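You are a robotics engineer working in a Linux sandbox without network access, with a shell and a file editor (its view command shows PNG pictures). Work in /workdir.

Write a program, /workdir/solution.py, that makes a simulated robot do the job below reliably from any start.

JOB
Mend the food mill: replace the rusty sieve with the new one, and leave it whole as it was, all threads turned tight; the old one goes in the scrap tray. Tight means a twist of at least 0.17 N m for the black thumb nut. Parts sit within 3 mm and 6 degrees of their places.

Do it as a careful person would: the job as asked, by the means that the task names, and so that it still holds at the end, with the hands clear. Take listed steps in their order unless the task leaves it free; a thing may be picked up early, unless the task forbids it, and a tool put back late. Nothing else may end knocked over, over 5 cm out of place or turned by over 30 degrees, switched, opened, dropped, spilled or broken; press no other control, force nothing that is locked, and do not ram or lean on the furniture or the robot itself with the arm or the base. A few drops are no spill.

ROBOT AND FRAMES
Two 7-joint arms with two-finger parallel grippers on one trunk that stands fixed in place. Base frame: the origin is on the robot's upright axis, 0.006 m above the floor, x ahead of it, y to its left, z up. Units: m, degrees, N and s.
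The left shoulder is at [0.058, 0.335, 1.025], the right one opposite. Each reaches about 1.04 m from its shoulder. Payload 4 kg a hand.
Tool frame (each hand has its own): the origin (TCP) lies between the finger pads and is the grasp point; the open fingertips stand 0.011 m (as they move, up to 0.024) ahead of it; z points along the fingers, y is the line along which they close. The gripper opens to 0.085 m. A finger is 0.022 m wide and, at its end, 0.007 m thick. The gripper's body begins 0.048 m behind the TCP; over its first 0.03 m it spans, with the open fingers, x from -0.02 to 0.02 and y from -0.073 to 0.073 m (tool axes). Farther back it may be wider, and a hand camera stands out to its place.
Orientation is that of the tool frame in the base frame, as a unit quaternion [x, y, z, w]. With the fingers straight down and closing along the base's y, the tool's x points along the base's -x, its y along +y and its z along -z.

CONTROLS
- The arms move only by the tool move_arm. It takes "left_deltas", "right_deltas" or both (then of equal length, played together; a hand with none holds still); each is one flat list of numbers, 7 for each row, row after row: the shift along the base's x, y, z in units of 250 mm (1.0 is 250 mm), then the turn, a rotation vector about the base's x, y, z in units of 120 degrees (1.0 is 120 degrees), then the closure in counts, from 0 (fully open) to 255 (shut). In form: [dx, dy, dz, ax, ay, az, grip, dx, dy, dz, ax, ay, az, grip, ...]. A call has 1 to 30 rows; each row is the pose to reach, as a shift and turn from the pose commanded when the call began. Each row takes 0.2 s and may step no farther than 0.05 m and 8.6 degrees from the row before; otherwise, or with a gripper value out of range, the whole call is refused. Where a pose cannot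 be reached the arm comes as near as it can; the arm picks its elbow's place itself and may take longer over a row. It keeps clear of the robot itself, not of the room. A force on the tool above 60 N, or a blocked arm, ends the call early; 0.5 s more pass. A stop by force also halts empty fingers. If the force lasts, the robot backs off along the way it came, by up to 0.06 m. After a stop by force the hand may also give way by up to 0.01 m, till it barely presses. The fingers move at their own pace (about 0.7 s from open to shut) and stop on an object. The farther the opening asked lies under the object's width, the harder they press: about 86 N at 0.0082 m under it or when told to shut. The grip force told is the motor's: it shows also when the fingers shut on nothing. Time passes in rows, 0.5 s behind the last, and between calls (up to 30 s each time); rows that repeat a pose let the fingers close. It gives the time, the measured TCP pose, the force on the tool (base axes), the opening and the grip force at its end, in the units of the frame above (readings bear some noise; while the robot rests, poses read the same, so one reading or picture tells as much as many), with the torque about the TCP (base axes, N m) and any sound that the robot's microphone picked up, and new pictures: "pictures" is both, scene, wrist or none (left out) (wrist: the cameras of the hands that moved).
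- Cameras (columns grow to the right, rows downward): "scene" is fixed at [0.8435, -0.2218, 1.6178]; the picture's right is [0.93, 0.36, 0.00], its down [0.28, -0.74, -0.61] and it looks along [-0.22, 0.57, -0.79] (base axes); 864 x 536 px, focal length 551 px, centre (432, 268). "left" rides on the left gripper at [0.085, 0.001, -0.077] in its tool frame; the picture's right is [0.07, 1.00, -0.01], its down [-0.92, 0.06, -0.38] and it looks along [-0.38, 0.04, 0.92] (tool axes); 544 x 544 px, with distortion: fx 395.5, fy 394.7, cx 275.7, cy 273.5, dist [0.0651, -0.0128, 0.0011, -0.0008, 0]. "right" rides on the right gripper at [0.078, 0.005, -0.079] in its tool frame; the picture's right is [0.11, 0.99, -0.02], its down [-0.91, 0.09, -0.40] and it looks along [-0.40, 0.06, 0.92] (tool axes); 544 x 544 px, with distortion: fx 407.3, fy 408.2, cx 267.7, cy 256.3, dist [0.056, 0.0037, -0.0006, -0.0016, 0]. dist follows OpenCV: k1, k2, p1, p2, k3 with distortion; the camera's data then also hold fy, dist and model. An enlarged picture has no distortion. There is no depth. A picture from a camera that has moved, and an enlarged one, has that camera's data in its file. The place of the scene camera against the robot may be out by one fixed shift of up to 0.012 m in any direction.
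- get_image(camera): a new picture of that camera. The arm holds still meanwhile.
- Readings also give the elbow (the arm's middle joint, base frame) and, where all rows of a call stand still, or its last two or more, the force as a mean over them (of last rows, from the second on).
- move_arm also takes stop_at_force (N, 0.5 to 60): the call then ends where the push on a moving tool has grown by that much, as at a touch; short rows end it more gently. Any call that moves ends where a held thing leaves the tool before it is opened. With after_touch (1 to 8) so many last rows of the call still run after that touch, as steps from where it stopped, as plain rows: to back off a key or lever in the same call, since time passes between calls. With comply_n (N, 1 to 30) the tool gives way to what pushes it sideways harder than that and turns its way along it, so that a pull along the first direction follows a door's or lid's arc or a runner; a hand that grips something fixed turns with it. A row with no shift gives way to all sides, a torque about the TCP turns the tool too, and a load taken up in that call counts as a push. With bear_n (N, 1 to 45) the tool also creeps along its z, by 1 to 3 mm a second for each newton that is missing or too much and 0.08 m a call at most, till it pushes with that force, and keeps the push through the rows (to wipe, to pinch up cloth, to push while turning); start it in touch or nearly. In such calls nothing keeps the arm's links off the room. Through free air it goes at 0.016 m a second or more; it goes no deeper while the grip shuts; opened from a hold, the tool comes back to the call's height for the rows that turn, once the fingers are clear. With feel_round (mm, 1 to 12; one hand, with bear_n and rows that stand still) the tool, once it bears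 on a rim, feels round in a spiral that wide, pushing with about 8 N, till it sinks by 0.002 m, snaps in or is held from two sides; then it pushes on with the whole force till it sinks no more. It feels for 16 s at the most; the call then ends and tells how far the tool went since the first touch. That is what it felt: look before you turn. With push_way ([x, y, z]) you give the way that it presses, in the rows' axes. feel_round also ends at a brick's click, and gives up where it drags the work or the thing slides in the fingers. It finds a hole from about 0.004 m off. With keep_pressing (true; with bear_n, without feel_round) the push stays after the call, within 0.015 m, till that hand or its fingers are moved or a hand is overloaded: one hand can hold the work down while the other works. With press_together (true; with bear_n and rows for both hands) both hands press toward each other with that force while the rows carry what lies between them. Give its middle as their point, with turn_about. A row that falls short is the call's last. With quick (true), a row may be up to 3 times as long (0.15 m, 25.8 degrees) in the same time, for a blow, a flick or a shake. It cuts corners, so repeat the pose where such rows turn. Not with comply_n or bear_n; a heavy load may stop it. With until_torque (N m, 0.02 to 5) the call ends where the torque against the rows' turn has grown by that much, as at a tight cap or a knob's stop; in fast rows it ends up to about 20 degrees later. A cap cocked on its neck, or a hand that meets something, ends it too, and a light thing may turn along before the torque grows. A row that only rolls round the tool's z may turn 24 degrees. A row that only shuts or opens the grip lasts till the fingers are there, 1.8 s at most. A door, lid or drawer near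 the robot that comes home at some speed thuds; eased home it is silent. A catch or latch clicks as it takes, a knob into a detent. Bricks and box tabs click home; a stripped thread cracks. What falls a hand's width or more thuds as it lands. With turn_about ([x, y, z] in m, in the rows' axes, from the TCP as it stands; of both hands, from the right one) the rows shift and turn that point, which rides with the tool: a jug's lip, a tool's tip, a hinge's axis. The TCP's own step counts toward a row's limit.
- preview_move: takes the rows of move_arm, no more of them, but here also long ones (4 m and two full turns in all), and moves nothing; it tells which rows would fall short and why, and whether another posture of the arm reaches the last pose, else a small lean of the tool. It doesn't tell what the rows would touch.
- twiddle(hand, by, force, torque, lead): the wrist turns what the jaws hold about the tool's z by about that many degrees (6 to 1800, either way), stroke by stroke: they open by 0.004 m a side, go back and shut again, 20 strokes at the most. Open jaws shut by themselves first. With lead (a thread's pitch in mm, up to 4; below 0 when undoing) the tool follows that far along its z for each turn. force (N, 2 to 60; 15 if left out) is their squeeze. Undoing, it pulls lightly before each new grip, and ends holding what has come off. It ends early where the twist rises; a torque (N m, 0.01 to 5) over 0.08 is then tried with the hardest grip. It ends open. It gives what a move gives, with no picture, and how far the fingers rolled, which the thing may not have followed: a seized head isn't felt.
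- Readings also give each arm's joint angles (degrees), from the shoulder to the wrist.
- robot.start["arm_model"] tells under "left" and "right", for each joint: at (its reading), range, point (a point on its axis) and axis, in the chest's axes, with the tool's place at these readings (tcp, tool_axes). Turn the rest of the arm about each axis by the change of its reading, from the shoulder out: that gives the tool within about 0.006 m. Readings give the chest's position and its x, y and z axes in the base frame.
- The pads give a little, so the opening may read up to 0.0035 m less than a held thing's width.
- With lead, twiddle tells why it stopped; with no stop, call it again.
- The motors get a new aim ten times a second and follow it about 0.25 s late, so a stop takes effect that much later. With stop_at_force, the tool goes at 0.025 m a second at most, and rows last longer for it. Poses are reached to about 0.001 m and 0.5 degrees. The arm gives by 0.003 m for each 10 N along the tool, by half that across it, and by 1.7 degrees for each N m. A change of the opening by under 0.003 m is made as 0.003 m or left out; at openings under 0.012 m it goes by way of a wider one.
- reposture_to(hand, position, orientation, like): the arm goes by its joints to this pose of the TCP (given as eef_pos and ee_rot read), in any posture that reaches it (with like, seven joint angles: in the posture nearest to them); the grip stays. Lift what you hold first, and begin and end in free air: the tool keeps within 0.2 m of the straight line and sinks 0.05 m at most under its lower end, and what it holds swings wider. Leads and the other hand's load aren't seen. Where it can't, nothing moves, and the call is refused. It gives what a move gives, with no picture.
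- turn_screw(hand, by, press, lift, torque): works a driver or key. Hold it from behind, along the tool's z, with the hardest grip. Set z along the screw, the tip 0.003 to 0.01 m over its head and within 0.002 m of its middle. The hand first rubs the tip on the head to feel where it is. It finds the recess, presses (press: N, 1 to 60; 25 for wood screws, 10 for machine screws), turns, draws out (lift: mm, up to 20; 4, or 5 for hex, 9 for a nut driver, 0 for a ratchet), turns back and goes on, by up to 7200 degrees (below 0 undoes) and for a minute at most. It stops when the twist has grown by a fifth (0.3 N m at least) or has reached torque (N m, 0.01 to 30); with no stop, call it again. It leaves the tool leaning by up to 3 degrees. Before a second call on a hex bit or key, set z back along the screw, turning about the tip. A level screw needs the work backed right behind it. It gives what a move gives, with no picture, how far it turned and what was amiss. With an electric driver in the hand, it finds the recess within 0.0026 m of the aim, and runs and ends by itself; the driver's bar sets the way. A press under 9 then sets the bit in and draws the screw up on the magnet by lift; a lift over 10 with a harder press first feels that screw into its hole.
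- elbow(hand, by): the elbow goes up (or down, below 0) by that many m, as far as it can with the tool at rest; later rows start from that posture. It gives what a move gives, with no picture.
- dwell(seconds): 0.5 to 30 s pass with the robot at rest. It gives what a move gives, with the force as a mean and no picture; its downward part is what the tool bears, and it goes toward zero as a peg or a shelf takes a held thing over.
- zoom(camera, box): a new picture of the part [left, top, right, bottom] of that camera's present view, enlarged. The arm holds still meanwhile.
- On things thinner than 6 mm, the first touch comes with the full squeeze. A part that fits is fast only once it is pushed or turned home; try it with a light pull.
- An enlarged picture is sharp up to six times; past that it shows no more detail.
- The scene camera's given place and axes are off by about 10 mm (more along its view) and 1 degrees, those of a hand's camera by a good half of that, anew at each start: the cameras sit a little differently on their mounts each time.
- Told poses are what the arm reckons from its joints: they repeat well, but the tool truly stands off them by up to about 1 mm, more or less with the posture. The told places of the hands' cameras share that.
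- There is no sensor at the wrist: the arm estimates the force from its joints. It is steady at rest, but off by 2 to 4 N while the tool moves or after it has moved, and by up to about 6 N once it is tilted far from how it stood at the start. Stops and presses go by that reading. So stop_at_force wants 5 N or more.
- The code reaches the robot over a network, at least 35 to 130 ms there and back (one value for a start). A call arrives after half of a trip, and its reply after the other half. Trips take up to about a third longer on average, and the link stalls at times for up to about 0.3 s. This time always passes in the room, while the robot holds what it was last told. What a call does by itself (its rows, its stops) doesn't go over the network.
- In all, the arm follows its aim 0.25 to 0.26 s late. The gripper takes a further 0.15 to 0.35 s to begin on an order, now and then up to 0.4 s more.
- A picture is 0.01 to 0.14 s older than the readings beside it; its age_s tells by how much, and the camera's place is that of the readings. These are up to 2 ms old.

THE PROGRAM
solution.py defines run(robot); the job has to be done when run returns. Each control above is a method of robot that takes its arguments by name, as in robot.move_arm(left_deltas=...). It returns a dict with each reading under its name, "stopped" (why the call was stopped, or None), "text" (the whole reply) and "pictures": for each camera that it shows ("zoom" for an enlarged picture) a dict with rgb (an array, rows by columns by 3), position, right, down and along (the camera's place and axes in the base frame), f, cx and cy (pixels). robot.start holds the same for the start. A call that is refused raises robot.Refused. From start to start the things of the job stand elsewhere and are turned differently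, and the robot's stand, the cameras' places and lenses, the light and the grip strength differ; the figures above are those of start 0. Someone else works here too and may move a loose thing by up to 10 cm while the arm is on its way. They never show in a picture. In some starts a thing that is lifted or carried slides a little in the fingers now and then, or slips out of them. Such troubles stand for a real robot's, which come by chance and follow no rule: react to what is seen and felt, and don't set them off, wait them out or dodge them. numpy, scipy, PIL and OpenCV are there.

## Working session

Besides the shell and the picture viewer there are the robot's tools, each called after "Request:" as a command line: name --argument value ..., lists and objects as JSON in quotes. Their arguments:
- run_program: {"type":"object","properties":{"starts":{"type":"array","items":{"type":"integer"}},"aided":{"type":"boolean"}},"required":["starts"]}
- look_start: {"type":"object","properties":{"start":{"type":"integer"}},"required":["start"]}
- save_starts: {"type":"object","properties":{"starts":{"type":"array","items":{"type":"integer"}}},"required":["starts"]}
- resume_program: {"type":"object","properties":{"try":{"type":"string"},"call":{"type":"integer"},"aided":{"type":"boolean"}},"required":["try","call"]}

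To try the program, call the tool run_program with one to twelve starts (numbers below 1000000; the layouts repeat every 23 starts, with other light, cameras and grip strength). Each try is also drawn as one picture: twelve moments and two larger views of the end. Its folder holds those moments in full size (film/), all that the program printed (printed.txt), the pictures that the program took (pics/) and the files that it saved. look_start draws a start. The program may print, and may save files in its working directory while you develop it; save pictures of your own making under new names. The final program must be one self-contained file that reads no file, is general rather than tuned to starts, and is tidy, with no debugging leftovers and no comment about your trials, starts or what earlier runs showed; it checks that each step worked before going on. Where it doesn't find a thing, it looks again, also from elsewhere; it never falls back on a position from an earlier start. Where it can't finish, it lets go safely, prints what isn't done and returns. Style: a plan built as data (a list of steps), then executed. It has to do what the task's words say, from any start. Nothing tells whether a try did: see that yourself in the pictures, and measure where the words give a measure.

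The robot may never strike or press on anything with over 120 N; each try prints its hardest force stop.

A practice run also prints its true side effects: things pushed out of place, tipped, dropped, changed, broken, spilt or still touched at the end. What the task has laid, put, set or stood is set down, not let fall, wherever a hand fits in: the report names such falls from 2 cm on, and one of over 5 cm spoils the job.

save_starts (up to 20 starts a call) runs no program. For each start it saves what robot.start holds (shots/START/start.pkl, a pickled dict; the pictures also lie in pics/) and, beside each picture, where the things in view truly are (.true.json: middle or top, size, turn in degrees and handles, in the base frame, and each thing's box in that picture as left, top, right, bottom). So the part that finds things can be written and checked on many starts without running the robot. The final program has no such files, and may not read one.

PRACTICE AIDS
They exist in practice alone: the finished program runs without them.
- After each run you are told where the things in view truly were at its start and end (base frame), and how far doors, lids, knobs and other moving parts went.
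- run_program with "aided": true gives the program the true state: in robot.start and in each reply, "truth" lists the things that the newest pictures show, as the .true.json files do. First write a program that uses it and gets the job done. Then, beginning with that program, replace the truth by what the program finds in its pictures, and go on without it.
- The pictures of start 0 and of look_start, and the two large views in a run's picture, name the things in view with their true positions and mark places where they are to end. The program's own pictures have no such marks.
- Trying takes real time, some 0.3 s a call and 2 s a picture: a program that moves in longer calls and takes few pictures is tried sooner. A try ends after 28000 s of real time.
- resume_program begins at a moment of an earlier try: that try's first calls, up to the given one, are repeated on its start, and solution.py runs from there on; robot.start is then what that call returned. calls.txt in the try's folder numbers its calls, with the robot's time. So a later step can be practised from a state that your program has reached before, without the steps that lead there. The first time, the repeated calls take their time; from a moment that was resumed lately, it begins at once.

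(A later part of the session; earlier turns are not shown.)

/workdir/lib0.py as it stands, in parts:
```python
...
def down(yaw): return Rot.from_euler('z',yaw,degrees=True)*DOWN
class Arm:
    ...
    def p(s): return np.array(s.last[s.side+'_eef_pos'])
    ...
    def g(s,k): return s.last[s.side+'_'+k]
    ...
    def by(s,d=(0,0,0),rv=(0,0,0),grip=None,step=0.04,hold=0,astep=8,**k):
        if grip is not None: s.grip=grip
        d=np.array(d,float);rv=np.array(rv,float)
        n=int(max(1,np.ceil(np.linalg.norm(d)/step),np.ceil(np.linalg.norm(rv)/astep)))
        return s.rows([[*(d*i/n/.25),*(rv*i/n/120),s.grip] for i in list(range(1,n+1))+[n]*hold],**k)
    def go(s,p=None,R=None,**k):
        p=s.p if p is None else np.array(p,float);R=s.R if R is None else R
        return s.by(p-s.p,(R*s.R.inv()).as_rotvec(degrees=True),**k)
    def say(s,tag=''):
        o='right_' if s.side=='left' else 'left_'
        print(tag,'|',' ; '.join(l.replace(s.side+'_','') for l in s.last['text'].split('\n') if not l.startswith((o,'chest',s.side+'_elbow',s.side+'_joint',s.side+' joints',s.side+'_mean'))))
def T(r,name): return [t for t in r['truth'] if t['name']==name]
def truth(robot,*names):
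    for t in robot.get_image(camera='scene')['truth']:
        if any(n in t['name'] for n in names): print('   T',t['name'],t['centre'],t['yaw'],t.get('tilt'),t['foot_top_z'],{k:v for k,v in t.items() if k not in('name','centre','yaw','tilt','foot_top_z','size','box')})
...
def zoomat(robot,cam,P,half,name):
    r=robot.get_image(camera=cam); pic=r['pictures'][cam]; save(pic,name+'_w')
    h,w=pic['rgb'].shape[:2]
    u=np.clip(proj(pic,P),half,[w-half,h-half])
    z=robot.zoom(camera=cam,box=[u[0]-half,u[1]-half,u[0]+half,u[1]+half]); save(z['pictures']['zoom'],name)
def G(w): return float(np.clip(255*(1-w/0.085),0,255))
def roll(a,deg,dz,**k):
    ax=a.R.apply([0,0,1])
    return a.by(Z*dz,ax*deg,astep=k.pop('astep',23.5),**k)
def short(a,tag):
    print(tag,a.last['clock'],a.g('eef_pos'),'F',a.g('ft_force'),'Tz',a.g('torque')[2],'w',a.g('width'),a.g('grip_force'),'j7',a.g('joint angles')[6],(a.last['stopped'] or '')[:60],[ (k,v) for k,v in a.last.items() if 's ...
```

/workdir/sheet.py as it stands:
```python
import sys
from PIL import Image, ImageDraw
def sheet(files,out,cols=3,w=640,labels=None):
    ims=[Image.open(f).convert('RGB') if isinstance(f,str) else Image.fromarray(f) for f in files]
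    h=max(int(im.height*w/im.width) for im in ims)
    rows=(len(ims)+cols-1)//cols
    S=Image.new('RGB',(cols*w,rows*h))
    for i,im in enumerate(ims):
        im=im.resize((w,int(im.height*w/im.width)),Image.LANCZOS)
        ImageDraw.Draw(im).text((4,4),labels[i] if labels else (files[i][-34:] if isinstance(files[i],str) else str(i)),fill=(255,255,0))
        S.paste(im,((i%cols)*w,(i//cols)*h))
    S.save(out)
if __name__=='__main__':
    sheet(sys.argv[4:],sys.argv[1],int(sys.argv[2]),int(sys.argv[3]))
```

```bash
cd /workdir; d=$(ls -d runs/* | tail -1); head -14 $d/printed.txt; python3 sheet.py v/a.jpg 3 544 $d/m1.png $d/m2.png $d/m3.png $d/m4_w.png $d/m5_w.png $d/m5.png
```

```text
at 238.9 [0.5528, 0.5901, 0.831] F [0.9, -0.9, 0.8] Tz -0.08 w 0.0416 0.1 j7 -69.4  []
gripped 240.3 [0.5529, 0.5896, 0.8308] F [0.1, -0.2, 1.0] Tz -0.1 w 0.0241 79.4 j7 -69.6  []
pull 241.2 [0.5527, 0.5893, 0.8389] F [1.6, 0.6, -2.3] Tz 0.04 w 0.0241 78.9 j7 -70.0  []
pull 242.0 [0.5529, 0.5893, 0.8466] F [0.5, 0.3, -2.2] Tz 0.0 w 0.0241 78.9 j7 -70.3  []
pull 242.8 [0.5529, 0.5893, 0.855] F [-0.2, 1.4, -4.0] Tz -0.02 w 0.0241 78.6 j7 -70.2  []
up 244.0 [0.553, 0.5898, 0.9101] F [0.8, -0.9, -1.5] Tz 0.03 w 0.0241 79.2 j7 -72.7  []
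   T food mill bowl [0.52, 0.637, 0.763] -55.0 0 [0.713, 0.812] {}
   T new sieve [0.608, 0.393, 0.725] -70.0 0 [0.713, 0.737] {}
   T mill paddle [0.553, 0.59, 0.856] -56.0 1 [0.814, 0.898] {}
   T blue mill bridge [0.553, 0.59, 0.875] -55.0 1 [0.869, 0.881] {}
   T mill crank [0.57, 0.565, 0.904] -56.0 1 [0.883, 0.925] {}
   T rusty sieve [0.552, 0.589, 0.745] -55.0 0 [0.733, 0.757] {}
   T blue mill bridge [0.552, 0.595, 0.804] -75.0 66 [0.792, 0.816] {}
low 248.4 [0.6191, 0.7992, 0.8145] F [-0.2, 0.5, 1.4] Tz 0.05 w 0.0115 0.0 j7 -83.1  []
```

View /workdir/v/a.jpg

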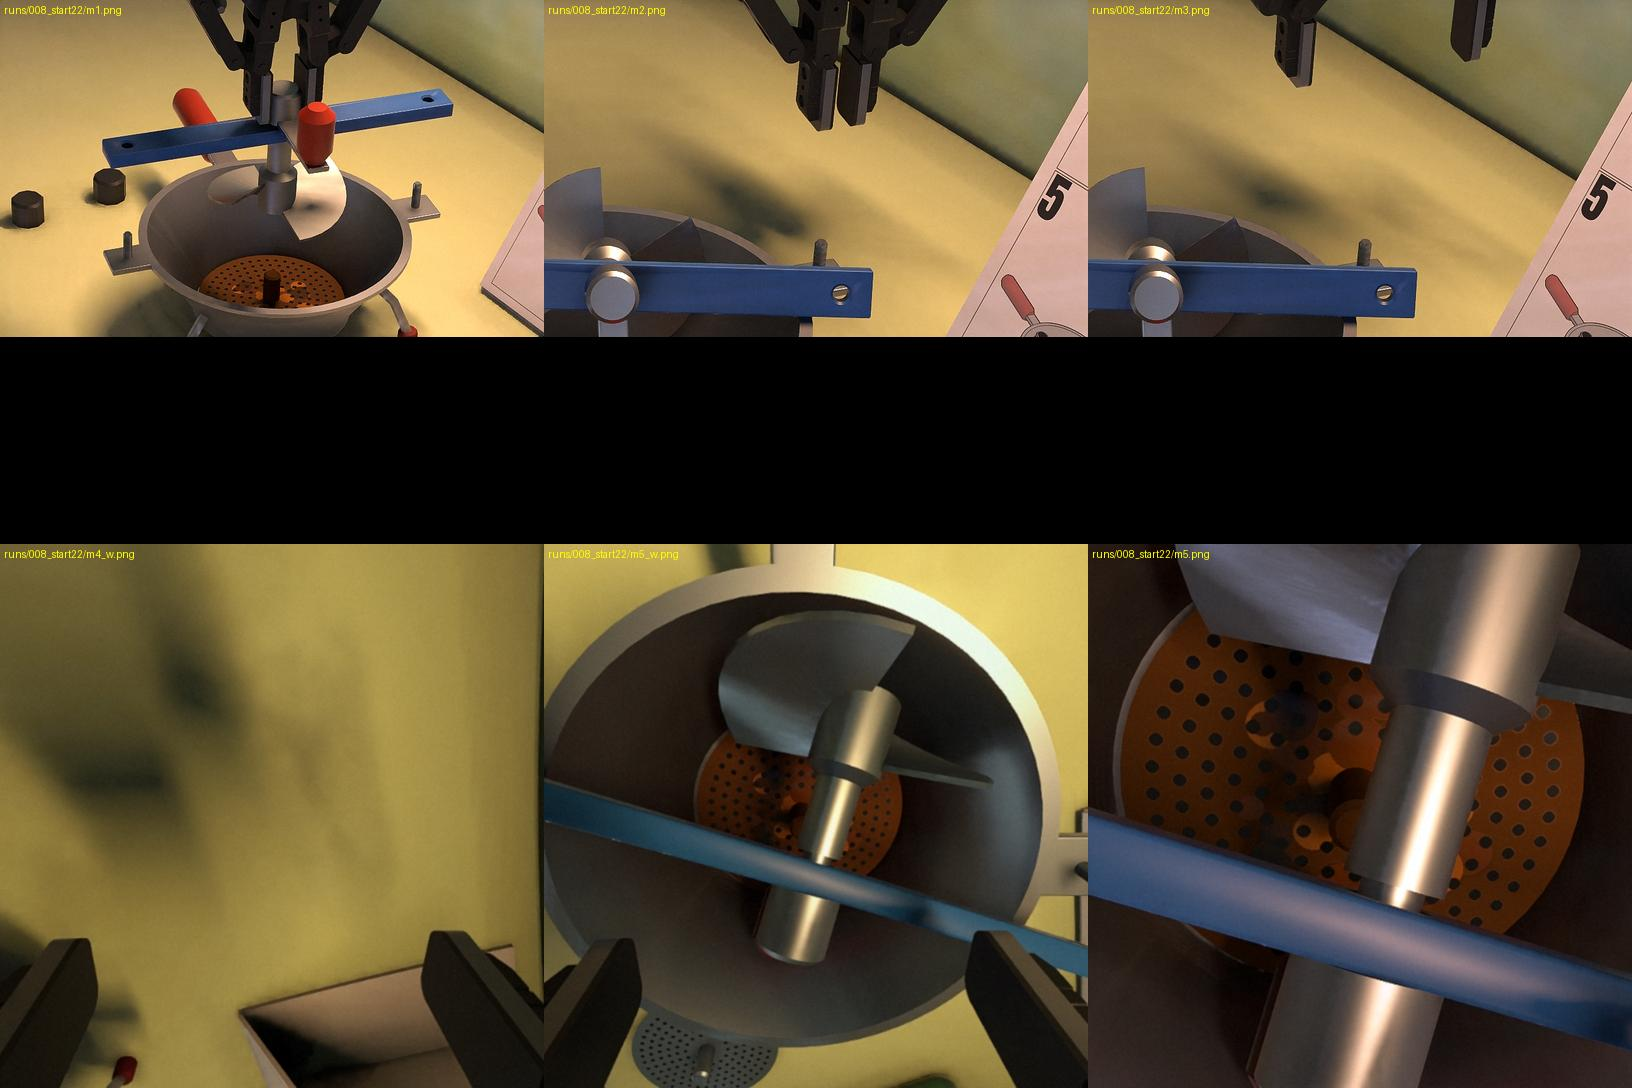

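```bash
cd /workdir; sed -n 125,140p runs/008_start22/calls.txt; cat lib0.py > solution.py; cat >> solution.py <<'E'
def run(robot):
    a=Arm(robot,'left');a.grip=130
    c=np.array([0.5528,0.5895,0]);z0=0.804;table=0.713
    R=down(-56)
    a.go(c+Z*0.9,R)
    a.go(c+Z*(z0+0.06),R)
    a.go(c+Z*(z0+0.027),R);short(a,'at')
    a.by(grip=220);short(a,'gripped')
    a.by(Z*0.024,step=0.005);short(a,'pull')
    a.by(Z*0.055,step=0.01);short(a,'up')
    park=np.array([0.555,0.79,0])
    a.go(park+Z*a.p[2],R,step=0.015);a.say('moved')
    truth(robot,'bridge')
    if a.g('grip_force')<5: return
    a.go(park+Z*(z0+0.027-0.022+0.006),R,step=0.015);short(a,'low')
    zoomat(robot,'scene',park+Z*0.76,50,'m2')
    a.by(-Z*0.012,stop_at_force=6);short(a,'down')
    truth(robot,'paddle')
    a.by(grip=0);short(a,'open');truth(robot,'paddle')
    a.by(Z*0.08);a.say()
    truth(robot,'mill')
    zoomat(robot,'scene',park+Z*0.76,50,'m3')
    zoomat(robot,'left',park+Z*0.76,100,'m4')
    a.go(c+Z*0.9,R);a.go(c+Z*0.85,R)
    zoomat(robot,'left',c+Z*0.745,120,'m5')
E
```

```text
125 237.1 s move_arm
126 238.1 s move_arm
127 238.9 s move_arm
128 240.3 s move_arm
129 241.2 s move_arm
130 242.0 s move_arm
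131 242.8 s move_arm
132 244.0 s move_arm
133 244.1 s get_image
134 244.2 s zoom
135 246.1 s move_arm
136 246.2 s get_image
137 248.4 s move_arm
138 248.5 s get_image
139 248.9 s zoom
140 250.5 s move_arm
```

Request:
resume_program --try "007_start22" --call 124 --aided true

```text
start 22: the program ran to its end; ended at 260 s after 25 calls; force stops 0; side effects: none; picture: runs/009_start22/film.png
truly, at the start (base frame, m): food mill bowl middle [0.519, 0.638, 0.763], turned -56.0 degrees; new sieve middle [0.608, 0.393, 0.725], turned -70.0 degrees; mill paddle middle [0.551, 0.59, 0.777], turned -56.0 degrees; blue mill bridge middle [0.551, 0.591, 0.797], turned -56.0 degrees; black thumb nut middle [0.465, 0.532, 0.812], turned -56.0 degrees; black thumb nut middle [0.638, 0.649, 0.814], turned 46.0 degrees; mill crank middle [0.568, 0.566, 0.825], turned -56.0 degrees; rusty sieve middle [0.551, 0.591, 0.745], turned -56.0 degrees; scrap top [0.807, 0.363, 0.717], turned -29.0 degrees; tablecloth clip middle [0.645, -0.016, 0.735], turned 51.0 degrees
truly, at the end (base frame, m): food mill bowl middle [0.52, 0.637, 0.763], turned -55.0 degrees; new sieve middle [0.608, 0.393, 0.725], turned -70.0 degrees; mill paddle middle [0.551, 0.789, 0.755], turned -58.0 degrees; blue mill bridge middle [0.552, 0.79, 0.775], turned -57.0 degrees; black thumb nut middle [0.34, 0.66, 0.723], turned 165.0 degrees; black thumb nut middle [0.39, 0.71, 0.723], turned -99.0 degrees; mill crank middle [0.57, 0.766, 0.802], turned -58.0 degrees; rusty sieve middle [0.553, 0.589, 0.745], turned -55.0 degrees; scrap top [0.807, 0.363, 0.717], turned -29.0 degrees; leaflet middle [0.896, 0.619, 0.836], turned -40.0 degrees; scrap tray middle [0.807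, 0.363, 0.724], turned -29.0 degrees; tablecloth clip middle [0.645, -0.016, 0.735], turned 51.0 degrees
at 238.7 [0.5523, 0.5896, 0.8306] F [1.1, -1.4, 0.7] Tz 0.11 w 0.0416 0.1 j7 -69.3  []
gripped 240.8 [0.5523, 0.5885, 0.8305] F [0.5, 0.7, 0.5] Tz 0.14 w 0.0241 78.4 j7 -69.0  []
pull 242.4 [0.5528, 0.5886, 0.8552] F [0.3, -0.7, -3.6] Tz 0.01 w 0.0241 78.6 j7 -70.1  []
up 244.2 [0.5525, 0.5886, 0.9105] F [1.1, -0.2, -3.7] Tz 0.13 w 0.0241 78.3 j7 -71.7  []
moved | clock: 247.6 ; eef_pos: [0.5546, 0.7906, 0.9094] ; ee_rot: [0.47, 0.883, -0.001, 0.002] ; ft_force: [0.4, 0.0, -0.9] ; torque: [0.09, 0.03, -0.02] ; width: 0.0241 ; grip_force: 78.5
   T blue mill bridge [0.556, 0.791, 0.876] -55.0 0 [0.87, 0.881] {}
low 249.8 [0.555, 0.7896, 0.8164] F [0.6, 0.6, -1.5] Tz 0.07 w 0.0241 78.6 j7 -65.0  []
down 251.8 [0.5548, 0.789, 0.8135] F [0.8, -1.0, 1.3] Tz 0.09 w 0.0241 78.6 j7 -65.3 stopped in row 1 (left hand): the force on the tool changed  []
   T mill paddle [0.554, 0.788, 0.76] -56.0 1 [0.717, 0.803] {}
open 253.8 [0.5551, 0.7897, 0.8133] F [0.8, -0.7, -0.1] Tz 0.02 w 0.0851 0.1 j7 -65.0  []
   T mill paddle [0.551, 0.789, 0.755] -58.0 4 [0.71, 0.8] {}
 | clock: 254.9 ; eef_pos: [0.5553, 0.7899, 0.8929] ; ee_rot: [0.467, 0.884, 0.003, -0.001] ; ft_force: [-0.4, 1.1, 0.6] ; torque: [-0.23, -0.06, 0.13] ; width: 0.0851 ; grip_force: 0.0
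   T food mill bowl [0.52, 0.637, 0.763] -55.0 0 [0.713, 0.812] {}
   T mill paddle [0.551, 0.789, 0.755] -58.0 4 [0.71, 0.8] {}
   T blue mill bridge [0.552, 0.79, 0.775] -57.0 13 [0.744, 0.806] {}
   T mill crank [0.57, 0.766, 0.802] -58.0 4 [0.78, 0.825] {}
```

```bash
cd /workdir; d=$(ls -d runs/* | tail -1); python3 sheet.py v/a.jpg 3 544 $d/m2.png $d/m3.png $d/m4_w.png $d/m4.png $d/m5_w.png $d/m5.png
```

```text
(no output)
```

View /workdir/v/a.jpg

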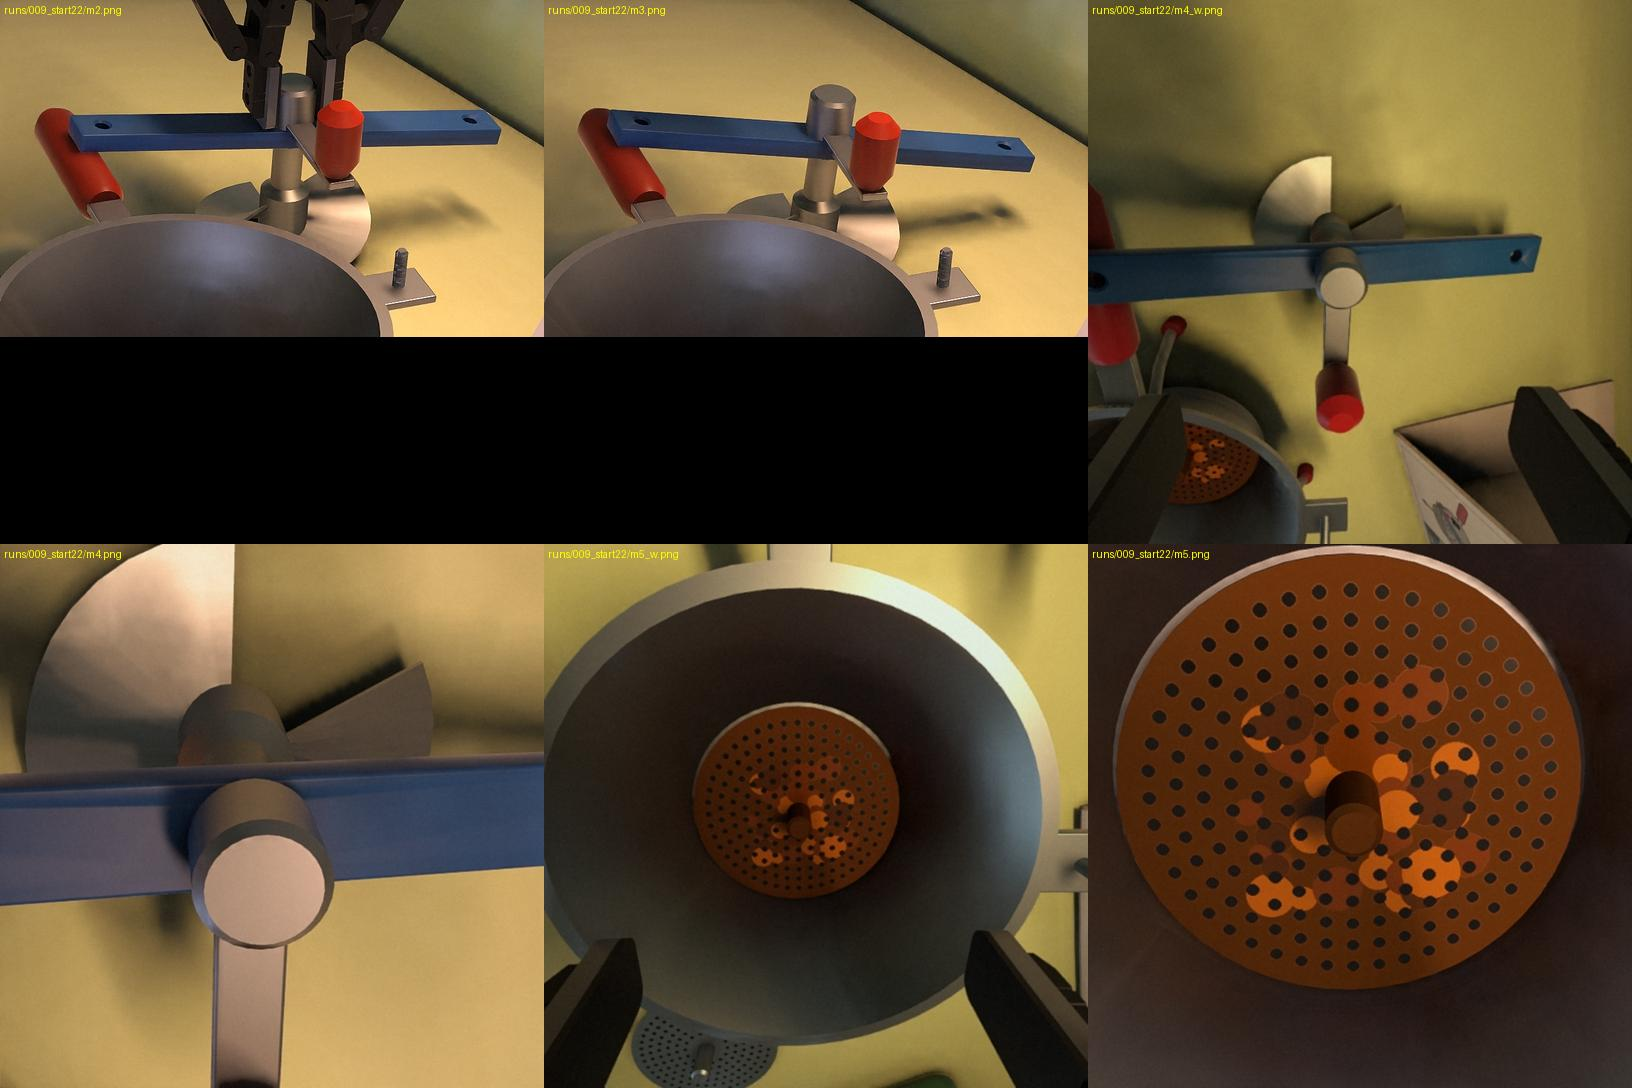

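```bash
cd /workdir; cat lib0.py > solution.py; cat >> solution.py <<'E'
def run(robot):
    a=Arm(robot,'left');a.grip=130
    c=np.array([0.5528,0.5895,0]);z0=0.804;table=0.713
    R=down(-56);R2=down(-126)
    a.go(c+Z*0.9,R)
    a.go(c+Z*(z0+0.06),R)
    a.go(c+Z*(z0+0.027),R)
    a.by(grip=220)
    a.by(Z*0.024,step=0.005)
    a.by(Z*0.055,step=0.01);short(a,'up')
    park=np.array([0.555,0.79,0])
    a.go(park+Z*a.p[2],R2,step=0.015);short(a,'moved')
    truth(robot,'bridge','paddle')
    if a.g('grip_force')<5: a.say();return
    a.go(park+Z*(z0+0.027-0.022+0.006),R2,step=0.015)
    a.by(-Z*0.012,stop_at_force=6);short(a,'down')
    truth(robot,'paddle','bridge')
    a.by(grip=0);short(a,'open');truth(robot,'paddle','bridge')
    a.by(Z*0.08);robot.dwell(seconds=3)
    truth(robot,'paddle','bridge')
    zoomat(robot,'scene',park+Z*0.76,50,'m3')
    zoomat(robot,'left',park+Z*0.76,100,'m4')
    a.go(park+Z*(z0+0.027-0.022),R2,grip=100);a.by(grip=220);short(a,'regrip')
    a.by(Z*0.1,step=0.015);truth(robot,'paddle','bridge')
    for k in range(3):
        a.go(c+Z*0.91,R,step=0.025);short(a,'c');truth(robot,'paddle','bridge')
        if a.g('grip_force')<5: a.say();return
        if k==2: break
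        a.go(park+Z*0.91,R,step=0.025);short(a,'p');truth(robot,'paddle','bridge')
        if a.g('grip_force')<5: a.say();return
    a.go(c+Z*(z0+0.027+0.03),R,step=0.015);truth(robot,'paddle','bridge')
    zoomat(robot,'left',c+Z*0.76,100,'m5')
    a.by(-Z*0.035,stop_at_force=6);short(a,'down');truth(robot,'paddle','bridge')
E
```

```text
(no output)
```

Request:
resume_program --try "007_start22" --call 124 --aided true

```text
start 22: the program ran to its end; ended at 281 s after 40 calls; force stops 0; side effects: fm crank is still touched; picture: runs/010_start22/film.png
truly, at the start (base frame, m): food mill bowl middle [0.519, 0.638, 0.763], turned -56.0 degrees; new sieve middle [0.608, 0.393, 0.725], turned -70.0 degrees; mill paddle middle [0.551, 0.59, 0.777], turned -56.0 degrees; blue mill bridge middle [0.551, 0.591, 0.797], turned -56.0 degrees; black thumb nut middle [0.465, 0.532, 0.812], turned -56.0 degrees; black thumb nut middle [0.638, 0.649, 0.814], turned 46.0 degrees; mill crank middle [0.568, 0.566, 0.825], turned -56.0 degrees; rusty sieve middle [0.551, 0.591, 0.745], turned -56.0 degrees; scrap top [0.807, 0.363, 0.717], turned -29.0 degrees; tablecloth clip middle [0.645, -0.016, 0.735], turned 51.0 degrees
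truly, at the end (base frame, m): food mill bowl middle [0.52, 0.637, 0.763], turned -55.0 degrees; new sieve middle [0.608, 0.393, 0.725], turned -70.0 degrees; mill paddle middle [0.553, 0.588, 0.777], turned -57.0 degrees; blue mill bridge middle [0.553, 0.589, 0.797], turned -55.0 degrees; black thumb nut middle [0.34, 0.66, 0.723], turned 165.0 degrees; black thumb nut middle [0.39, 0.71, 0.723], turned -99.0 degrees; mill crank middle [0.569, 0.563, 0.825], turned -57.0 degrees; rusty sieve middle [0.553, 0.589, 0.745], turned -55.0 degrees; scrap top [0.807, 0.363, 0.717], turned -29.0 degrees; leaflet middle [0.896, 0.619, 0.836], turned -40.0 degrees; scrap tray middle [0.807, 0.363, 0.724], turned -29.0 degrees; tablecloth clip middle [0.645, -0.016, 0.735], turned 51.0 degrees
6, 0.789, 0.856] -127.0 0 [0.814, 0.898] {}
   T blue mill bridge [0.557, 0.79, 0.875] -125.0 0 [0.87, 0.881] {}
down 251.3 [0.5553, 0.79, 0.8075] F [-0.5, -0.2, 0.3] Tz 0.04 w 0.0241 78.2 j7 0.5 stopped in row 1 (left hand): the force on the tool changed  []
   T mill paddle [0.556, 0.79, 0.754] -127.0 0 [0.712, 0.796] {}
   T blue mill bridge [0.556, 0.79, 0.773] -125.0 0 [0.768, 0.779] {}
open 253.0 [0.5546, 0.7899, 0.808] F [0.3, 0.5, 1.7] Tz 0.04 w 0.0851 0.1 j7 0.6  []
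   T mill paddle [0.556, 0.79, 0.754] -127.0 0 [0.712, 0.796] {}
   T blue mill bridge [0.556, 0.79, 0.773] -125.0 0 [0.768, 0.778] {}
   T mill paddle [0.556, 0.79, 0.754] -127.0 0 [0.712, 0.796] {}
   T blue mill bridge [0.556, 0.79, 0.773] -125.0 0 [0.768, 0.778] {}
regrip 262.0 [0.5551, 0.7899, 0.8089] F [0.8, 0.0, 0.3] Tz 0.05 w 0.0241 79.1 j7 0.2  []
   T mill paddle [0.556, 0.79, 0.853] -127.0 0 [0.812, 0.895] {}
   T blue mill bridge [0.556, 0.791, 0.873] -125.0 0 [0.867, 0.878] {}
c 266.6 [0.5521, 0.589, 0.9098] F [-0.7, 1.4, -3.0] Tz -0.01 w 0.0241 78.9 j7 -73.1  []
   T mill paddle [0.553, 0.588, 0.855] -57.0 0 [0.813, 0.897] {}
   T blue mill bridge [0.553, 0.589, 0.874] -56.0 0 [0.868, 0.88] {}
p 269.1 [0.5563, 0.7907, 0.9107] F [0.9, -0.3, -2.2] Tz 0.01 w 0.0241 78.4 j7 -69.0  []
   T mill paddle [0.557, 0.79, 0.855] -57.0 0 [0.814, 0.897] {}
   T blue mill bridge [0.557, 0.79, 0.875] -56.0 0 [0.869, 0.88] {}
c 271.6 [0.5514, 0.5897, 0.9096] F [-0.4, 0.7, -2.6] Tz -0.03 w 0.0241 78.3 j7 -72.9  []
   T mill paddle [0.552, 0.589, 0.855] -57.0 1 [0.813, 0.897] {}
   T blue mill bridge [0.552, 0.589, 0.874] -56.0 1 [0.868, 0.88] {}
p 274.2 [0.5564, 0.7894, 0.9096] F [-1.0, 0.2, -1.3] Tz 0.16 w 0.0241 78.8 j7 -68.7  []
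   T mill paddle [0.557, 0.789, 0.855] -57.0 0 [0.813, 0.896] {}
   T blue mill bridge [0.557, 0.79, 0.874] -56.0 0 [0.868, 0.88] {}
c 276.5 [0.5523, 0.5899, 0.9117] F [1.1, 1.1, -2.5] Tz 0.05 w 0.0241 79.0 j7 -72.6  []
   T mill paddle [0.553, 0.589, 0.856] -57.0 1 [0.814, 0.898] {}
   T blue mill bridge [0.553, 0.59, 0.876] -56.0 1 [0.869, 0.882] {}
   T mill paddle [0.553, 0.589, 0.805] -57.0 0 [0.763, 0.846] {}
   T blue mill bridge [0.553, 0.589, 0.824] -56.0 0 [0.818, 0.829] {}
down 280.8 [0.5525, 0.5888, 0.8322] F [1.0, 0.6, 0.3] Tz 0.0 w 0.0241 78.3 j7 -69.3 stopped in row 1 (left hand): the force on the tool changed  []
   T mill paddle [0.553, 0.588, 0.777] -57.0 0 [0.735, 0.819] {}
   T blue mill bridge [0.553, 0.589, 0.797] -55.0 0 [0.792, 0.802] {}
```

```bash
cd /workdir; d=$(ls -d runs/* | tail -1); head -12 $d/printed.txt; python3 sheet.py v/a.jpg 3 544 $d/m3.png $d/m4_w.png $d/m5_w.png
```

```text
up 243.6 [0.5525, 0.59, 0.9093] F [0.5, -0.7, -3.7] Tz 0.01 w 0.0241 79.0 j7 -72.5  []
moved 247.8 [0.5555, 0.7896, 0.9094] F [-0.3, -0.6, -1.2] Tz 0.1 w 0.0241 78.6 j7 -2.5  []
   T mill paddle [0.556, 0.789, 0.856] -127.0 0 [0.814, 0.898] {}
   T blue mill bridge [0.557, 0.79, 0.875] -125.0 0 [0.87, 0.881] {}
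down 251.3 [0.5553, 0.79, 0.8075] F [-0.5, -0.2, 0.3] Tz 0.04 w 0.0241 78.2 j7 0.5 stopped in row 1 (left hand): the force on the tool changed  []
   T mill paddle [0.556, 0.79, 0.754] -127.0 0 [0.712, 0.796] {}
   T blue mill bridge [0.556, 0.79, 0.773] -125.0 0 [0.768, 0.779] {}
open 253.0 [0.5546, 0.7899, 0.808] F [0.3, 0.5, 1.7] Tz 0.04 w 0.0851 0.1 j7 0.6  []
   T mill paddle [0.556, 0.79, 0.754] -127.0 0 [0.712, 0.796] {}
   T blue mill bridge [0.556, 0.79, 0.773] -125.0 0 [0.768, 0.778] {}
   T mill paddle [0.556, 0.79, 0.754] -127.0 0 [0.712, 0.796] {}
   T blue mill bridge [0.556, 0.79, 0.773] -125.0 0 [0.768, 0.778] {}
```

```bash
cd /workdir; tail -1 runs/010_start22/calls.txt; cat lib0.py > solution.py; cat >> solution.py <<'E'
def run(robot):
    a=Arm(robot,'left');a.grip=130
    c=np.array([0.5528,0.5895,0]);zb=0.802;table=0.713
    a.by(grip=100);a.by(Z*0.08)
    R=down(-30)
    park=np.array([0.34,0.66,0])
    a.go(park+Z*0.9,R);a.go(park+Z*0.77,R);a.go(park+Z*(table+0.027),R);a.by(grip=G(0.02))
    a.go(park+Z*0.87,R,step=0.02)
    y=np.radians(-55.3); p=c-0.1045*np.array([-np.sin(y),np.cos(y),0])
    a.go(p+Z*0.87,R,step=0.02);a.go(p+Z*(zb+0.027+0.018),R);short(a,'over');truth(robot,'nut')
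    a.go(p+Z*(zb+0.027+0.005),R,stop_at_force=5);short(a,'on');truth(robot,'nut')
    z=zb+0.027+0.005
    for k in range(14):
        roll(a,144,-0.0005,until_torque=0.2,astep=16);short(a,'turn')
        if k%3==0 or a.last['stopped']: truth(robot,'nut')
        if a.last['stopped']: a.say();break
        z-=0.0005
        a.by(grip=G(0.034))
        roll(a,-144,0); a.go(p+Z*(z+0.0007),R,grip=G(0.02),hold=5);short(a,'shut');a.by(-Z*0.0007)
    for k in range(10):
        roll(a,2,0,hold=2);short(a,'more');print(a.R.as_euler('zyx',degrees=True)[0])
        if k%3==0: truth(robot,'nut','bowl')
E
```

```text
164 280.9 s get_image
```

Request:
resume_program --try "010_start22" --call 164 --aided true

```text
start 22: the program ran to its end; ended at 385 s after 66 calls; force stops 0; side effects: fm nut0 is still touched; picture: runs/011_start22/film.png
truly, at the start (base frame, m): food mill bowl middle [0.519, 0.638, 0.763], turned -56.0 degrees; new sieve middle [0.608, 0.393, 0.725], turned -70.0 degrees; mill paddle middle [0.551, 0.59, 0.777], turned -56.0 degrees; blue mill bridge middle [0.551, 0.591, 0.797], turned -56.0 degrees; black thumb nut middle [0.465, 0.532, 0.812], turned -56.0 degrees; black thumb nut middle [0.638, 0.649, 0.814], turned 46.0 degrees; mill crank middle [0.568, 0.566, 0.825], turned -56.0 degrees; rusty sieve middle [0.551, 0.591, 0.745], turned -56.0 degrees; scrap top [0.807, 0.363, 0.717], turned -29.0 degrees; tablecloth clip middle [0.645, -0.016, 0.735], turned 51.0 degrees
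truly, at the end (base frame, m): food mill bowl middle [0.519, 0.635, 0.763], turned -56.0 degrees; new sieve middle [0.608, 0.393, 0.725], turned -70.0 degrees; mill paddle middle [0.552, 0.587, 0.777], turned -57.0 degrees; blue mill bridge middle [0.552, 0.588, 0.797], turned -56.0 degrees; black thumb nut middle [0.465, 0.529, 0.816], turned -26.0 degrees; black thumb nut middle [0.39, 0.71, 0.723], turned -99.0 degrees; mill crank middle [0.569, 0.562, 0.825], turned -57.0 degrees; rusty sieve middle [0.552, 0.588, 0.745], turned -56.0 degrees; scrap top [0.807, 0.363, 0.717], turned -29.0 degrees; scrap tray middle [0.807, 0.363, 0.724], turned -29.0 degrees; tablecloth clip middle [0.645, -0.016, 0.735], turned 51.0 degrees; leaflet middle [0.896, 0.619, 0.836], turned -40.0 degrees
55 46.6 j7 -84.3  []
turn 371.8 [0.4645, 0.5286, 0.8303] F [1.0, 1.0, 1.6] Tz 0.13 w 0.0255 46.3 j7 -46.0 stopped in row 7 (left hand): the torque grew by the amount  []
   T black thumb nut [0.465, 0.529, 0.816] -3.0 0 [0.806, 0.826] {}
   T black thumb nut [0.39, 0.71, 0.723] -99.0 0 [0.713, 0.733] {}
 | clock: 371.8 ; eef_pos: [0.4645, 0.5286, 0.8303] ; ee_rot: [0.815, 0.579, -0.001, -0.001] ; ft_force: [1.0, 1.0, 1.6] ; torque: [-0.33, 0.13, 0.13] ; width: 0.0255 ; grip_force: 46.3 ; stopped in row 7 (left hand): the torque grew by the amount asked; the commanded pose is now the measured one
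more 373.1 [0.4645, 0.5286, 0.8303] F [2.2, 1.1, 0.3] Tz 0.12 w 0.0255 46.0 j7 -44.4  []
-68.81025485556177
   T food mill bowl [0.519, 0.635, 0.763] -56.0 0 [0.713, 0.812] {}
   T black thumb nut [0.465, 0.529, 0.816] -6.0 0 [0.806, 0.826] {}
   T black thumb nut [0.39, 0.71, 0.723] -99.0 0 [0.713, 0.733] {}
more 374.4 [0.4644, 0.5285, 0.8302] F [1.8, 2.3, 0.2] Tz 0.1 w 0.0255 46.2 j7 -42.7  []
-66.48966415414169
more 375.8 [0.4644, 0.5285, 0.8302] F [2.2, 0.8, -0.4] Tz 0.12 w 0.0255 46.1 j7 -41.4  []
-64.67828815849492
more 377.0 [0.4644, 0.5286, 0.8302] F [0.9, 1.2, 0.7] Tz 0.11 w 0.0255 45.3 j7 -39.7  []
-62.575656749030536
   T food mill bowl [0.519, 0.635, 0.763] -56.0 0 [0.713, 0.812] {}
   T black thumb nut [0.465, 0.529, 0.816] -13.0 0 [0.806, 0.826] {}
   T black thumb nut [0.39, 0.71, 0.723] -99.0 0 [0.713, 0.733] {}
more 378.4 [0.4644, 0.5286, 0.8302] F [0.5, 1.4, 0.3] Tz 0.15 w 0.0255 45.5 j7 -38.0  []
-60.66904353583764
more 379.6 [0.4644, 0.5286, 0.8302] F [0.6, 1.1, 0.7] Tz 0.05 w 0.0255 46.2 j7 -36.5  []
-58.82119795339458
more 380.8 [0.4643, 0.5287, 0.8302] F [0.0, 1.1, 0.4] Tz 0.09 w 0.0255 45.9 j7 -34.6  []
-56.461612609998504
   T food mill bowl [0.519, 0.635, 0.763] -56.0 0 [0.713, 0.812] {}
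   T black thumb nut [0.465, 0.529, 0.816] -20.0 0 [0.806, 0.826] {}
   T black thumb nut [0.39, 0.71, 0.723] -99.0 0 [0.713, 0.733] {}
more 382.1 [0.4643, 0.5287, 0.8302] F [1.3, 2.1, 0.4] Tz 0.09 w 0.0255 45.3 j7 -33.3  []
-54.76975398333103
more 383.4 [0.4643, 0.5287, 0.8302] F [1.2, 1.6, 1.5] Tz 0.06 w 0.0255 45.7 j7 -31.6  []
-52.56644399878547
more 384.6 [0.4643, 0.5287, 0.8302] F [1.0, 1.0, 1.2] Tz 0.08 w 0.0255 45.7 j7 -29.9  []
-50.56668188381002
   T food mill bowl [0.519, 0.635, 0.763] -56.0 0 [0.713, 0.812] {}
   T black thumb nut [0.465, 0.529, 0.816] -26.0 0 [0.806, 0.826] {}
   T black thumb nut [0.39, 0.71, 0.723] -99.0 0 [0.713, 0.733] {}
```

```bash
cd /workdir; d=$(ls -d runs/* | tail -1); grep -v '0.39, 0.71' $d/printed.txt | head -40
```

```text
over 296.7 [0.4658, 0.5303, 0.8465] F [0.3, -0.1, 0.5] Tz 0.01 w 0.0255 46.2 j7 -87.9  []
   T black thumb nut [0.465, 0.531, 0.829] 164.0 0 [0.819, 0.839] {}
on 298.1 [0.4662, 0.53, 0.8375] F [-0.8, -0.9, -0.5] Tz 0.01 w 0.0255 46.4 j7 -87.6 stopped in row 1 (left hand): the force on the tool changed  []
   T black thumb nut [0.466, 0.53, 0.821] 164.0 0 [0.811, 0.831] {}
turn 300.6 [0.4654, 0.5305, 0.8399] F [-4.6, 0.2, -0.2] Tz -0.04 w 0.0255 46.0 j7 -15.9  []
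   T black thumb nut [0.467, 0.53, 0.823] 20.0 1 [0.813, 0.833] {}
shut 308.4 [0.4665, 0.5309, 0.8398] F [-0.8, 0.6, 10.0] Tz 0.02 w 0.028 61.1 j7 -81.5  []
turn 312.8 [0.4685, 0.5288, 0.8397] F [0.7, -2.2, 10.2] Tz 0.13 w 0.0262 42.7 j7 -10.2  []
shut 319.4 [0.4665, 0.5313, 0.8336] F [1.4, -0.2, 0.5] Tz 0.01 w 0.029 76.0 j7 -75.3  []
turn 323.1 [0.4663, 0.5274, 0.8343] F [-1.7, -5.8, 1.8] Tz 0.12 w 0.029 75.1 j7 -2.2  []
shut 329.6 [0.4655, 0.5282, 0.8338] F [-0.3, -2.4, 0.3] Tz -0.03 w 0.0255 45.9 j7 -87.1  []
turn 334.0 [0.4638, 0.5295, 0.8332] F [-3.9, -2.3, 3.5] Tz -0.03 w 0.0255 45.8 j7 -17.3  []
   T black thumb nut [0.465, 0.529, 0.817] 147.0 0 [0.807, 0.827] {}
shut 340.1 [0.4653, 0.5285, 0.8318] F [-0.7, -1.6, 1.6] Tz -0.04 w 0.0259 46.1 j7 -80.3  []
turn 343.4 [0.4643, 0.5293, 0.8309] F [-3.9, -0.9, 4.1] Tz 0.03 w 0.0259 45.6 j7 -10.5  []
shut 349.1 [0.4652, 0.5289, 0.8328] F [-2.4, -2.7, 3.3] Tz 0.01 w 0.0252 44.8 j7 -75.6  []
turn 353.4 [0.4645, 0.5294, 0.8321] F [-2.5, -3.1, 2.5] Tz -0.06 w 0.0252 45.2 j7 19.9  []
shut 359.4 [0.4647, 0.5292, 0.832] F [-1.3, -2.1, 2.2] Tz 0.06 w 0.0259 45.3 j7 -73.6  []
turn 362.6 [0.4649, 0.53, 0.8314] F [0.3, -3.2, 2.2] Tz -0.15 w 0.0255 46.0 j7 -0.7  []
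   T black thumb nut [0.465, 0.529, 0.817] 76.0 0 [0.807, 0.827] {}
shut 368.6 [0.4655, 0.5288, 0.8308] F [-0.1, -0.1, 1.4] Tz -0.12 w 0.0255 46.6 j7 -84.3  []
turn 371.8 [0.4645, 0.5286, 0.8303] F [1.0, 1.0, 1.6] Tz 0.13 w 0.0255 46.3 j7 -46.0 stopped in row 7 (left hand): the torque grew by the amount  []
   T black thumb nut [0.465, 0.529, 0.816] -3.0 0 [0.806, 0.826] {}
 | clock: 371.8 ; eef_pos: [0.4645, 0.5286, 0.8303] ; ee_rot: [0.815, 0.579, -0.001, -0.001] ; ft_force: [1.0, 1.0, 1.6] ; torque: [-0.33, 0.13, 0.13] ; width: 0.0255 ; grip_force: 46.3 ; stopped in row 7 (left hand): the torque grew by the amount asked; the commanded pose is now the measured one
more 373.1 [0.4645, 0.5286, 0.8303] F [2.2, 1.1, 0.3] Tz 0.12 w 0.0255 46.0 j7 -44.4  []
-68.81025485556177
   T food mill bowl [0.519, 0.635, 0.763] -56.0 0 [0.713, 0.812] {}
   T black thumb nut [0.465, 0.529, 0.816] -6.0 0 [0.806, 0.826] {}
more 374.4 [0.4644, 0.5285, 0.8302] F [1.8, 2.3, 0.2] Tz 0.1 w 0.0255 46.2 j7 -42.7  []
-66.48966415414169
more 375.8 [0.4644, 0.5285, 0.8302] F [2.2, 0.8, -0.4] Tz 0.12 w 0.0255 46.1 j7 -41.4  []
-64.67828815849492
more 377.0 [0.4644, 0.5286, 0.8302] F [0.9, 1.2, 0.7] Tz 0.11 w 0.0255 45.3 j7 -39.7  []
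-62.575656749030536
   T food mill bowl [0.519, 0.635, 0.763] -56.0 0 [0.713, 0.812] {}
   T black thumb nut [0.465, 0.529, 0.816] -13.0 0 [0.806, 0.826] {}
more 378.4 [0.4644, 0.5286, 0.8302] F [0.5, 1.4, 0.3] Tz 0.15 w 0.0255 45.5 j7 -38.0  []
-60.66904353583764
more 379.6 [0.4644, 0.5286, 0.8302] F [0.6, 1.1, 0.7] Tz 0.05 w 0.0255 46.2 j7 -36.5  []
-58.82119795339458
```

```bash
cd /workdir; tail -1 runs/011_start22/calls.txt; cat lib0.py > solution.py; cat >> solution.py <<'E'
def tr(robot):
    r=robot.get_image(camera='scene');n=T(r,'black thumb nut')[0];b=T(r,'food mill bowl')[0]
    print('    nut',n['centre'],n['yaw'],'bowl',b['yaw'],b['tilt']);return n
def run(robot):
    a=Arm(robot,'left');a.grip=G(0.02)
    a.by(grip=G(0.034));roll(a,-60,0)
    for k in range(7):
        a.by(grip=G(0.02));p0=a.p;f0=a.g('ft_force');t0=a.g('torque')[2]
        roll(a,144,-0.0005,astep=12);print(a.last['clock'],p0,f0,t0,'->',a.p,a.g('ft_force'),a.g('torque')[2])
        if abs(a.g('torque')[2])>0.3: break
        a.by(grip=G(0.034))
        roll(a,-144,0)
    tr(robot)
    a.by(grip=G(0.02));n=0
    for k in range(60):
        t=a.g('torque')[2]
        roll(a,6,0);print(round(a.R.as_euler('zyx',degrees=True)[0],1),a.g('torque')[2],a.g('width'),[l for l in a.last['text'].split('\n') if not l.startswith(('left','right','chest','clock'))],end=' | ')
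        if abs(a.g('torque')[2])>0.25: tr(robot);n+=1
        if n>4:break
    tr(robot)
E
```

```text
230 384.6 s get_image
```

Request:
resume_program --try "011_start22" --call 230 --aided true

```text
start 22: the program crashed; ended at 486 s after 79 calls; force stops 0; side effects: fm nut0 is still touched; picture: runs/012_start22/film.png
truly, at the start (base frame, m): food mill bowl middle [0.519, 0.638, 0.763], turned -56.0 degrees; new sieve middle [0.608, 0.393, 0.725], turned -70.0 degrees; mill paddle middle [0.551, 0.59, 0.777], turned -56.0 degrees; blue mill bridge middle [0.551, 0.591, 0.797], turned -56.0 degrees; black thumb nut middle [0.465, 0.532, 0.812], turned -56.0 degrees; black thumb nut middle [0.638, 0.649, 0.814], turned 46.0 degrees; mill crank middle [0.568, 0.566, 0.825], turned -56.0 degrees; rusty sieve middle [0.551, 0.591, 0.745], turned -56.0 degrees; scrap top [0.807, 0.363, 0.717], turned -29.0 degrees; tablecloth clip middle [0.645, -0.016, 0.735], turned 51.0 degrees
truly, at the end (base frame, m): food mill bowl middle [0.519, 0.634, 0.763], turned -56.0 degrees; new sieve middle [0.608, 0.393, 0.725], turned -70.0 degrees; mill paddle middle [0.551, 0.586, 0.777], turned -56.0 degrees; blue mill bridge middle [0.551, 0.585, 0.797], turned -56.0 degrees; mill crank middle [0.568, 0.561, 0.825], turned -56.0 degrees; rusty sieve middle [0.552, 0.586, 0.745], turned -56.0 degrees; scrap top [0.807, 0.363, 0.717], turned -29.0 degrees; scrap tray middle [0.807, 0.363, 0.724], turned -29.0 degrees; tablecloth clip middle [0.645, -0.016, 0.735], turned 51.0 degrees; leaflet middle [0.896, 0.619, 0.836], turned -40.0 degrees
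391.3 [0.4649 0.5289 0.8305] [-0.5, -1.0, 1.3] 0.0 -> [0.4648 0.5289 0.83  ] [-0.4, 0.7, -0.3] -0.02
399.5 [0.4648 0.529  0.8304] [-0.5, 0.8, -0.7] -0.07 -> [0.4654 0.528  0.8296] [4.5, 1.4, 1.1] -0.03
407.7 [0.4648 0.5284 0.8291] [-0.3, 2.2, 1.2] -0.05 -> [0.4652 0.5283 0.8288] [1.9, -1.9, 0.7] -0.04
416.0 [0.4647 0.529  0.8286] [1.2, 1.8, 2.4] 0.06 -> [0.4651 0.5283 0.8285] [1.3, -0.8, 0.2] 0.06
425.1 [0.4644 0.5281 0.8285] [-2.5, 0.6, 0.7] -0.11 -> [0.4641 0.5287 0.828 ] [-2.4, 0.2, 0.8] -0.01
433.7 [0.4641 0.5287 0.8276] [0.2, -0.1, 1.9] -0.02 -> [0.4645 0.5285 0.8273] [1.2, -1.1, 1.4] -0.06
442.6 [0.4646 0.5282 0.8276] [-1.4, -0.5, 0.7] 0.01 -> [0.4643 0.5289 0.8274] [-2.2, 1.7, 1.1] 0.05
    nut [0.465, 0.528, 0.813] 45.0 bowl -56.0 0
-104.5 0.06 0.0259 [] | -98.8 0.11 0.0259 [] | -92.6 0.04 0.0259 [] | -86.4 0.04 0.0259 [] | -80.7 0.09 0.0259 [] | -74.5 0.11 0.0259 [] | -68.8 0.11 0.0259 [] | -62.4 0.05 0.0259 [] | -56.6 0.01 0.0259 [] | -50.3 -0.01 0.0259 [] | -44.6 0.1 0.0259 [] | -38.7 0.02 0.0259 [] | -32.6 0.06 0.0259 [] | -26.6 0.02 0.0259 [] | -20.9 -0.04 0.0259 [] | -14.4 -0.08 0.0259 [] | -9.0 -0.04 0.0259 [] | -2.9 0.04 0.0259 [] | 3.2 0.09 0.0259 [] | 9.4 0.02 0.0259 [] | 15.4 -0.02 0.0259 [] | 21.3 -0.05 0.0259 [] | 27.5 0.03 0.0259 [] | 33.2 0.15 0.0259 [] | 39.3 0.25 0.0259 [] | 45.4 0.24 0.0259 [] | 51.4 0.1 0.0259 [] | 57.5 -0.07 0.0259 [] | 63.8 -0.04 0.0259 [] | 69.4 -0.07 0.0259 [] | 75.5 -0.01 0.0259 [] | 81.7 -0.03 0.0259 [] | 87.4 0.05 0.0259 [] | 93.4 0.15 0.0259 [] | 99.7 0.11 0.0259 [] | 105.2 0.19 0.0259 [] | 111.4 0.09 0.0259 [] | 117.4 0.16 0.0259 [] | 123.6 0.22 0.0259 [] | 129.4 0.09 0.0259 [] | 135.4 0.02 0.0259 [] | 141.8 -0.02 0.0259 [] | 147.5 0.03 0.0259 [] | 153.5 0.11 0.0259 [] | 159.4 0.16 0.0259 [] | 165.2 0.31 0.0259 [] | Traceback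 (most recent call last):
  File "<frozen runpy>", line 203, in _run_module_as_main
  File "<frozen runpy>", line 88, in _run_code
  File "solution.py", line 64, in run
    if abs(a.g('torque')[2])>0.25: tr(robot);n+=1
                                   ~~^^^^^^^
  File "solution.py", line 48, in tr
    r=robot.get_image(camera='scene');n=T(r,'black thumb nut')[0];b=T(r,'food mill bowl')[0]
                                        ~~~~~~~~~~~~~~~~~~~~~~^^^
IndexError: list index out of range
```

```bash
cd /workdir; tail -1 runs/012_start22/calls.txt; cat lib0.py > solution.py; cat >> solution.py <<'E'
def tr(robot):
    r=robot.get_image(camera='left')
    print('    ',[(t['name'][-4:],t['centre'],t['yaw'],t['tilt']) for t in r['truth'] if 'nut' in t['name'] or 'bowl' in t['name']])
def pr(a,tag=''):
    print(tag,round(a.R.as_euler('zyx',degrees=True)[0],1),a.g('torque')[2],a.g('width'),[l for l in a.last['text'].split('\n') if not l.startswith(('left','right','chest','clock'))] or '',end=' |')
def run(robot):
    a=Arm(robot,'left');a.grip=G(0.02)
    for k in range(3): a.last=robot.dwell(seconds=0.5);pr(a,'dwell')
    a.by(grip=G(0.034));pr(a,'open');tr(robot)
    roll(a,-252,0);pr(a,'back');a.by(grip=G(0.02));pr(a,'shut');n=0
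    for k in range(34):
        roll(a,8,0);pr(a)
        if abs(a.g('torque')[2])>0.33: tr(robot);n+=1
        if n>4:break
    for k in range(2): a.last=robot.dwell(seconds=0.5);pr(a,'dwell')
    a.by(grip=G(0.034));pr(a,'open');tr(robot)
E
```

```text
309 485.9 s get_image
```

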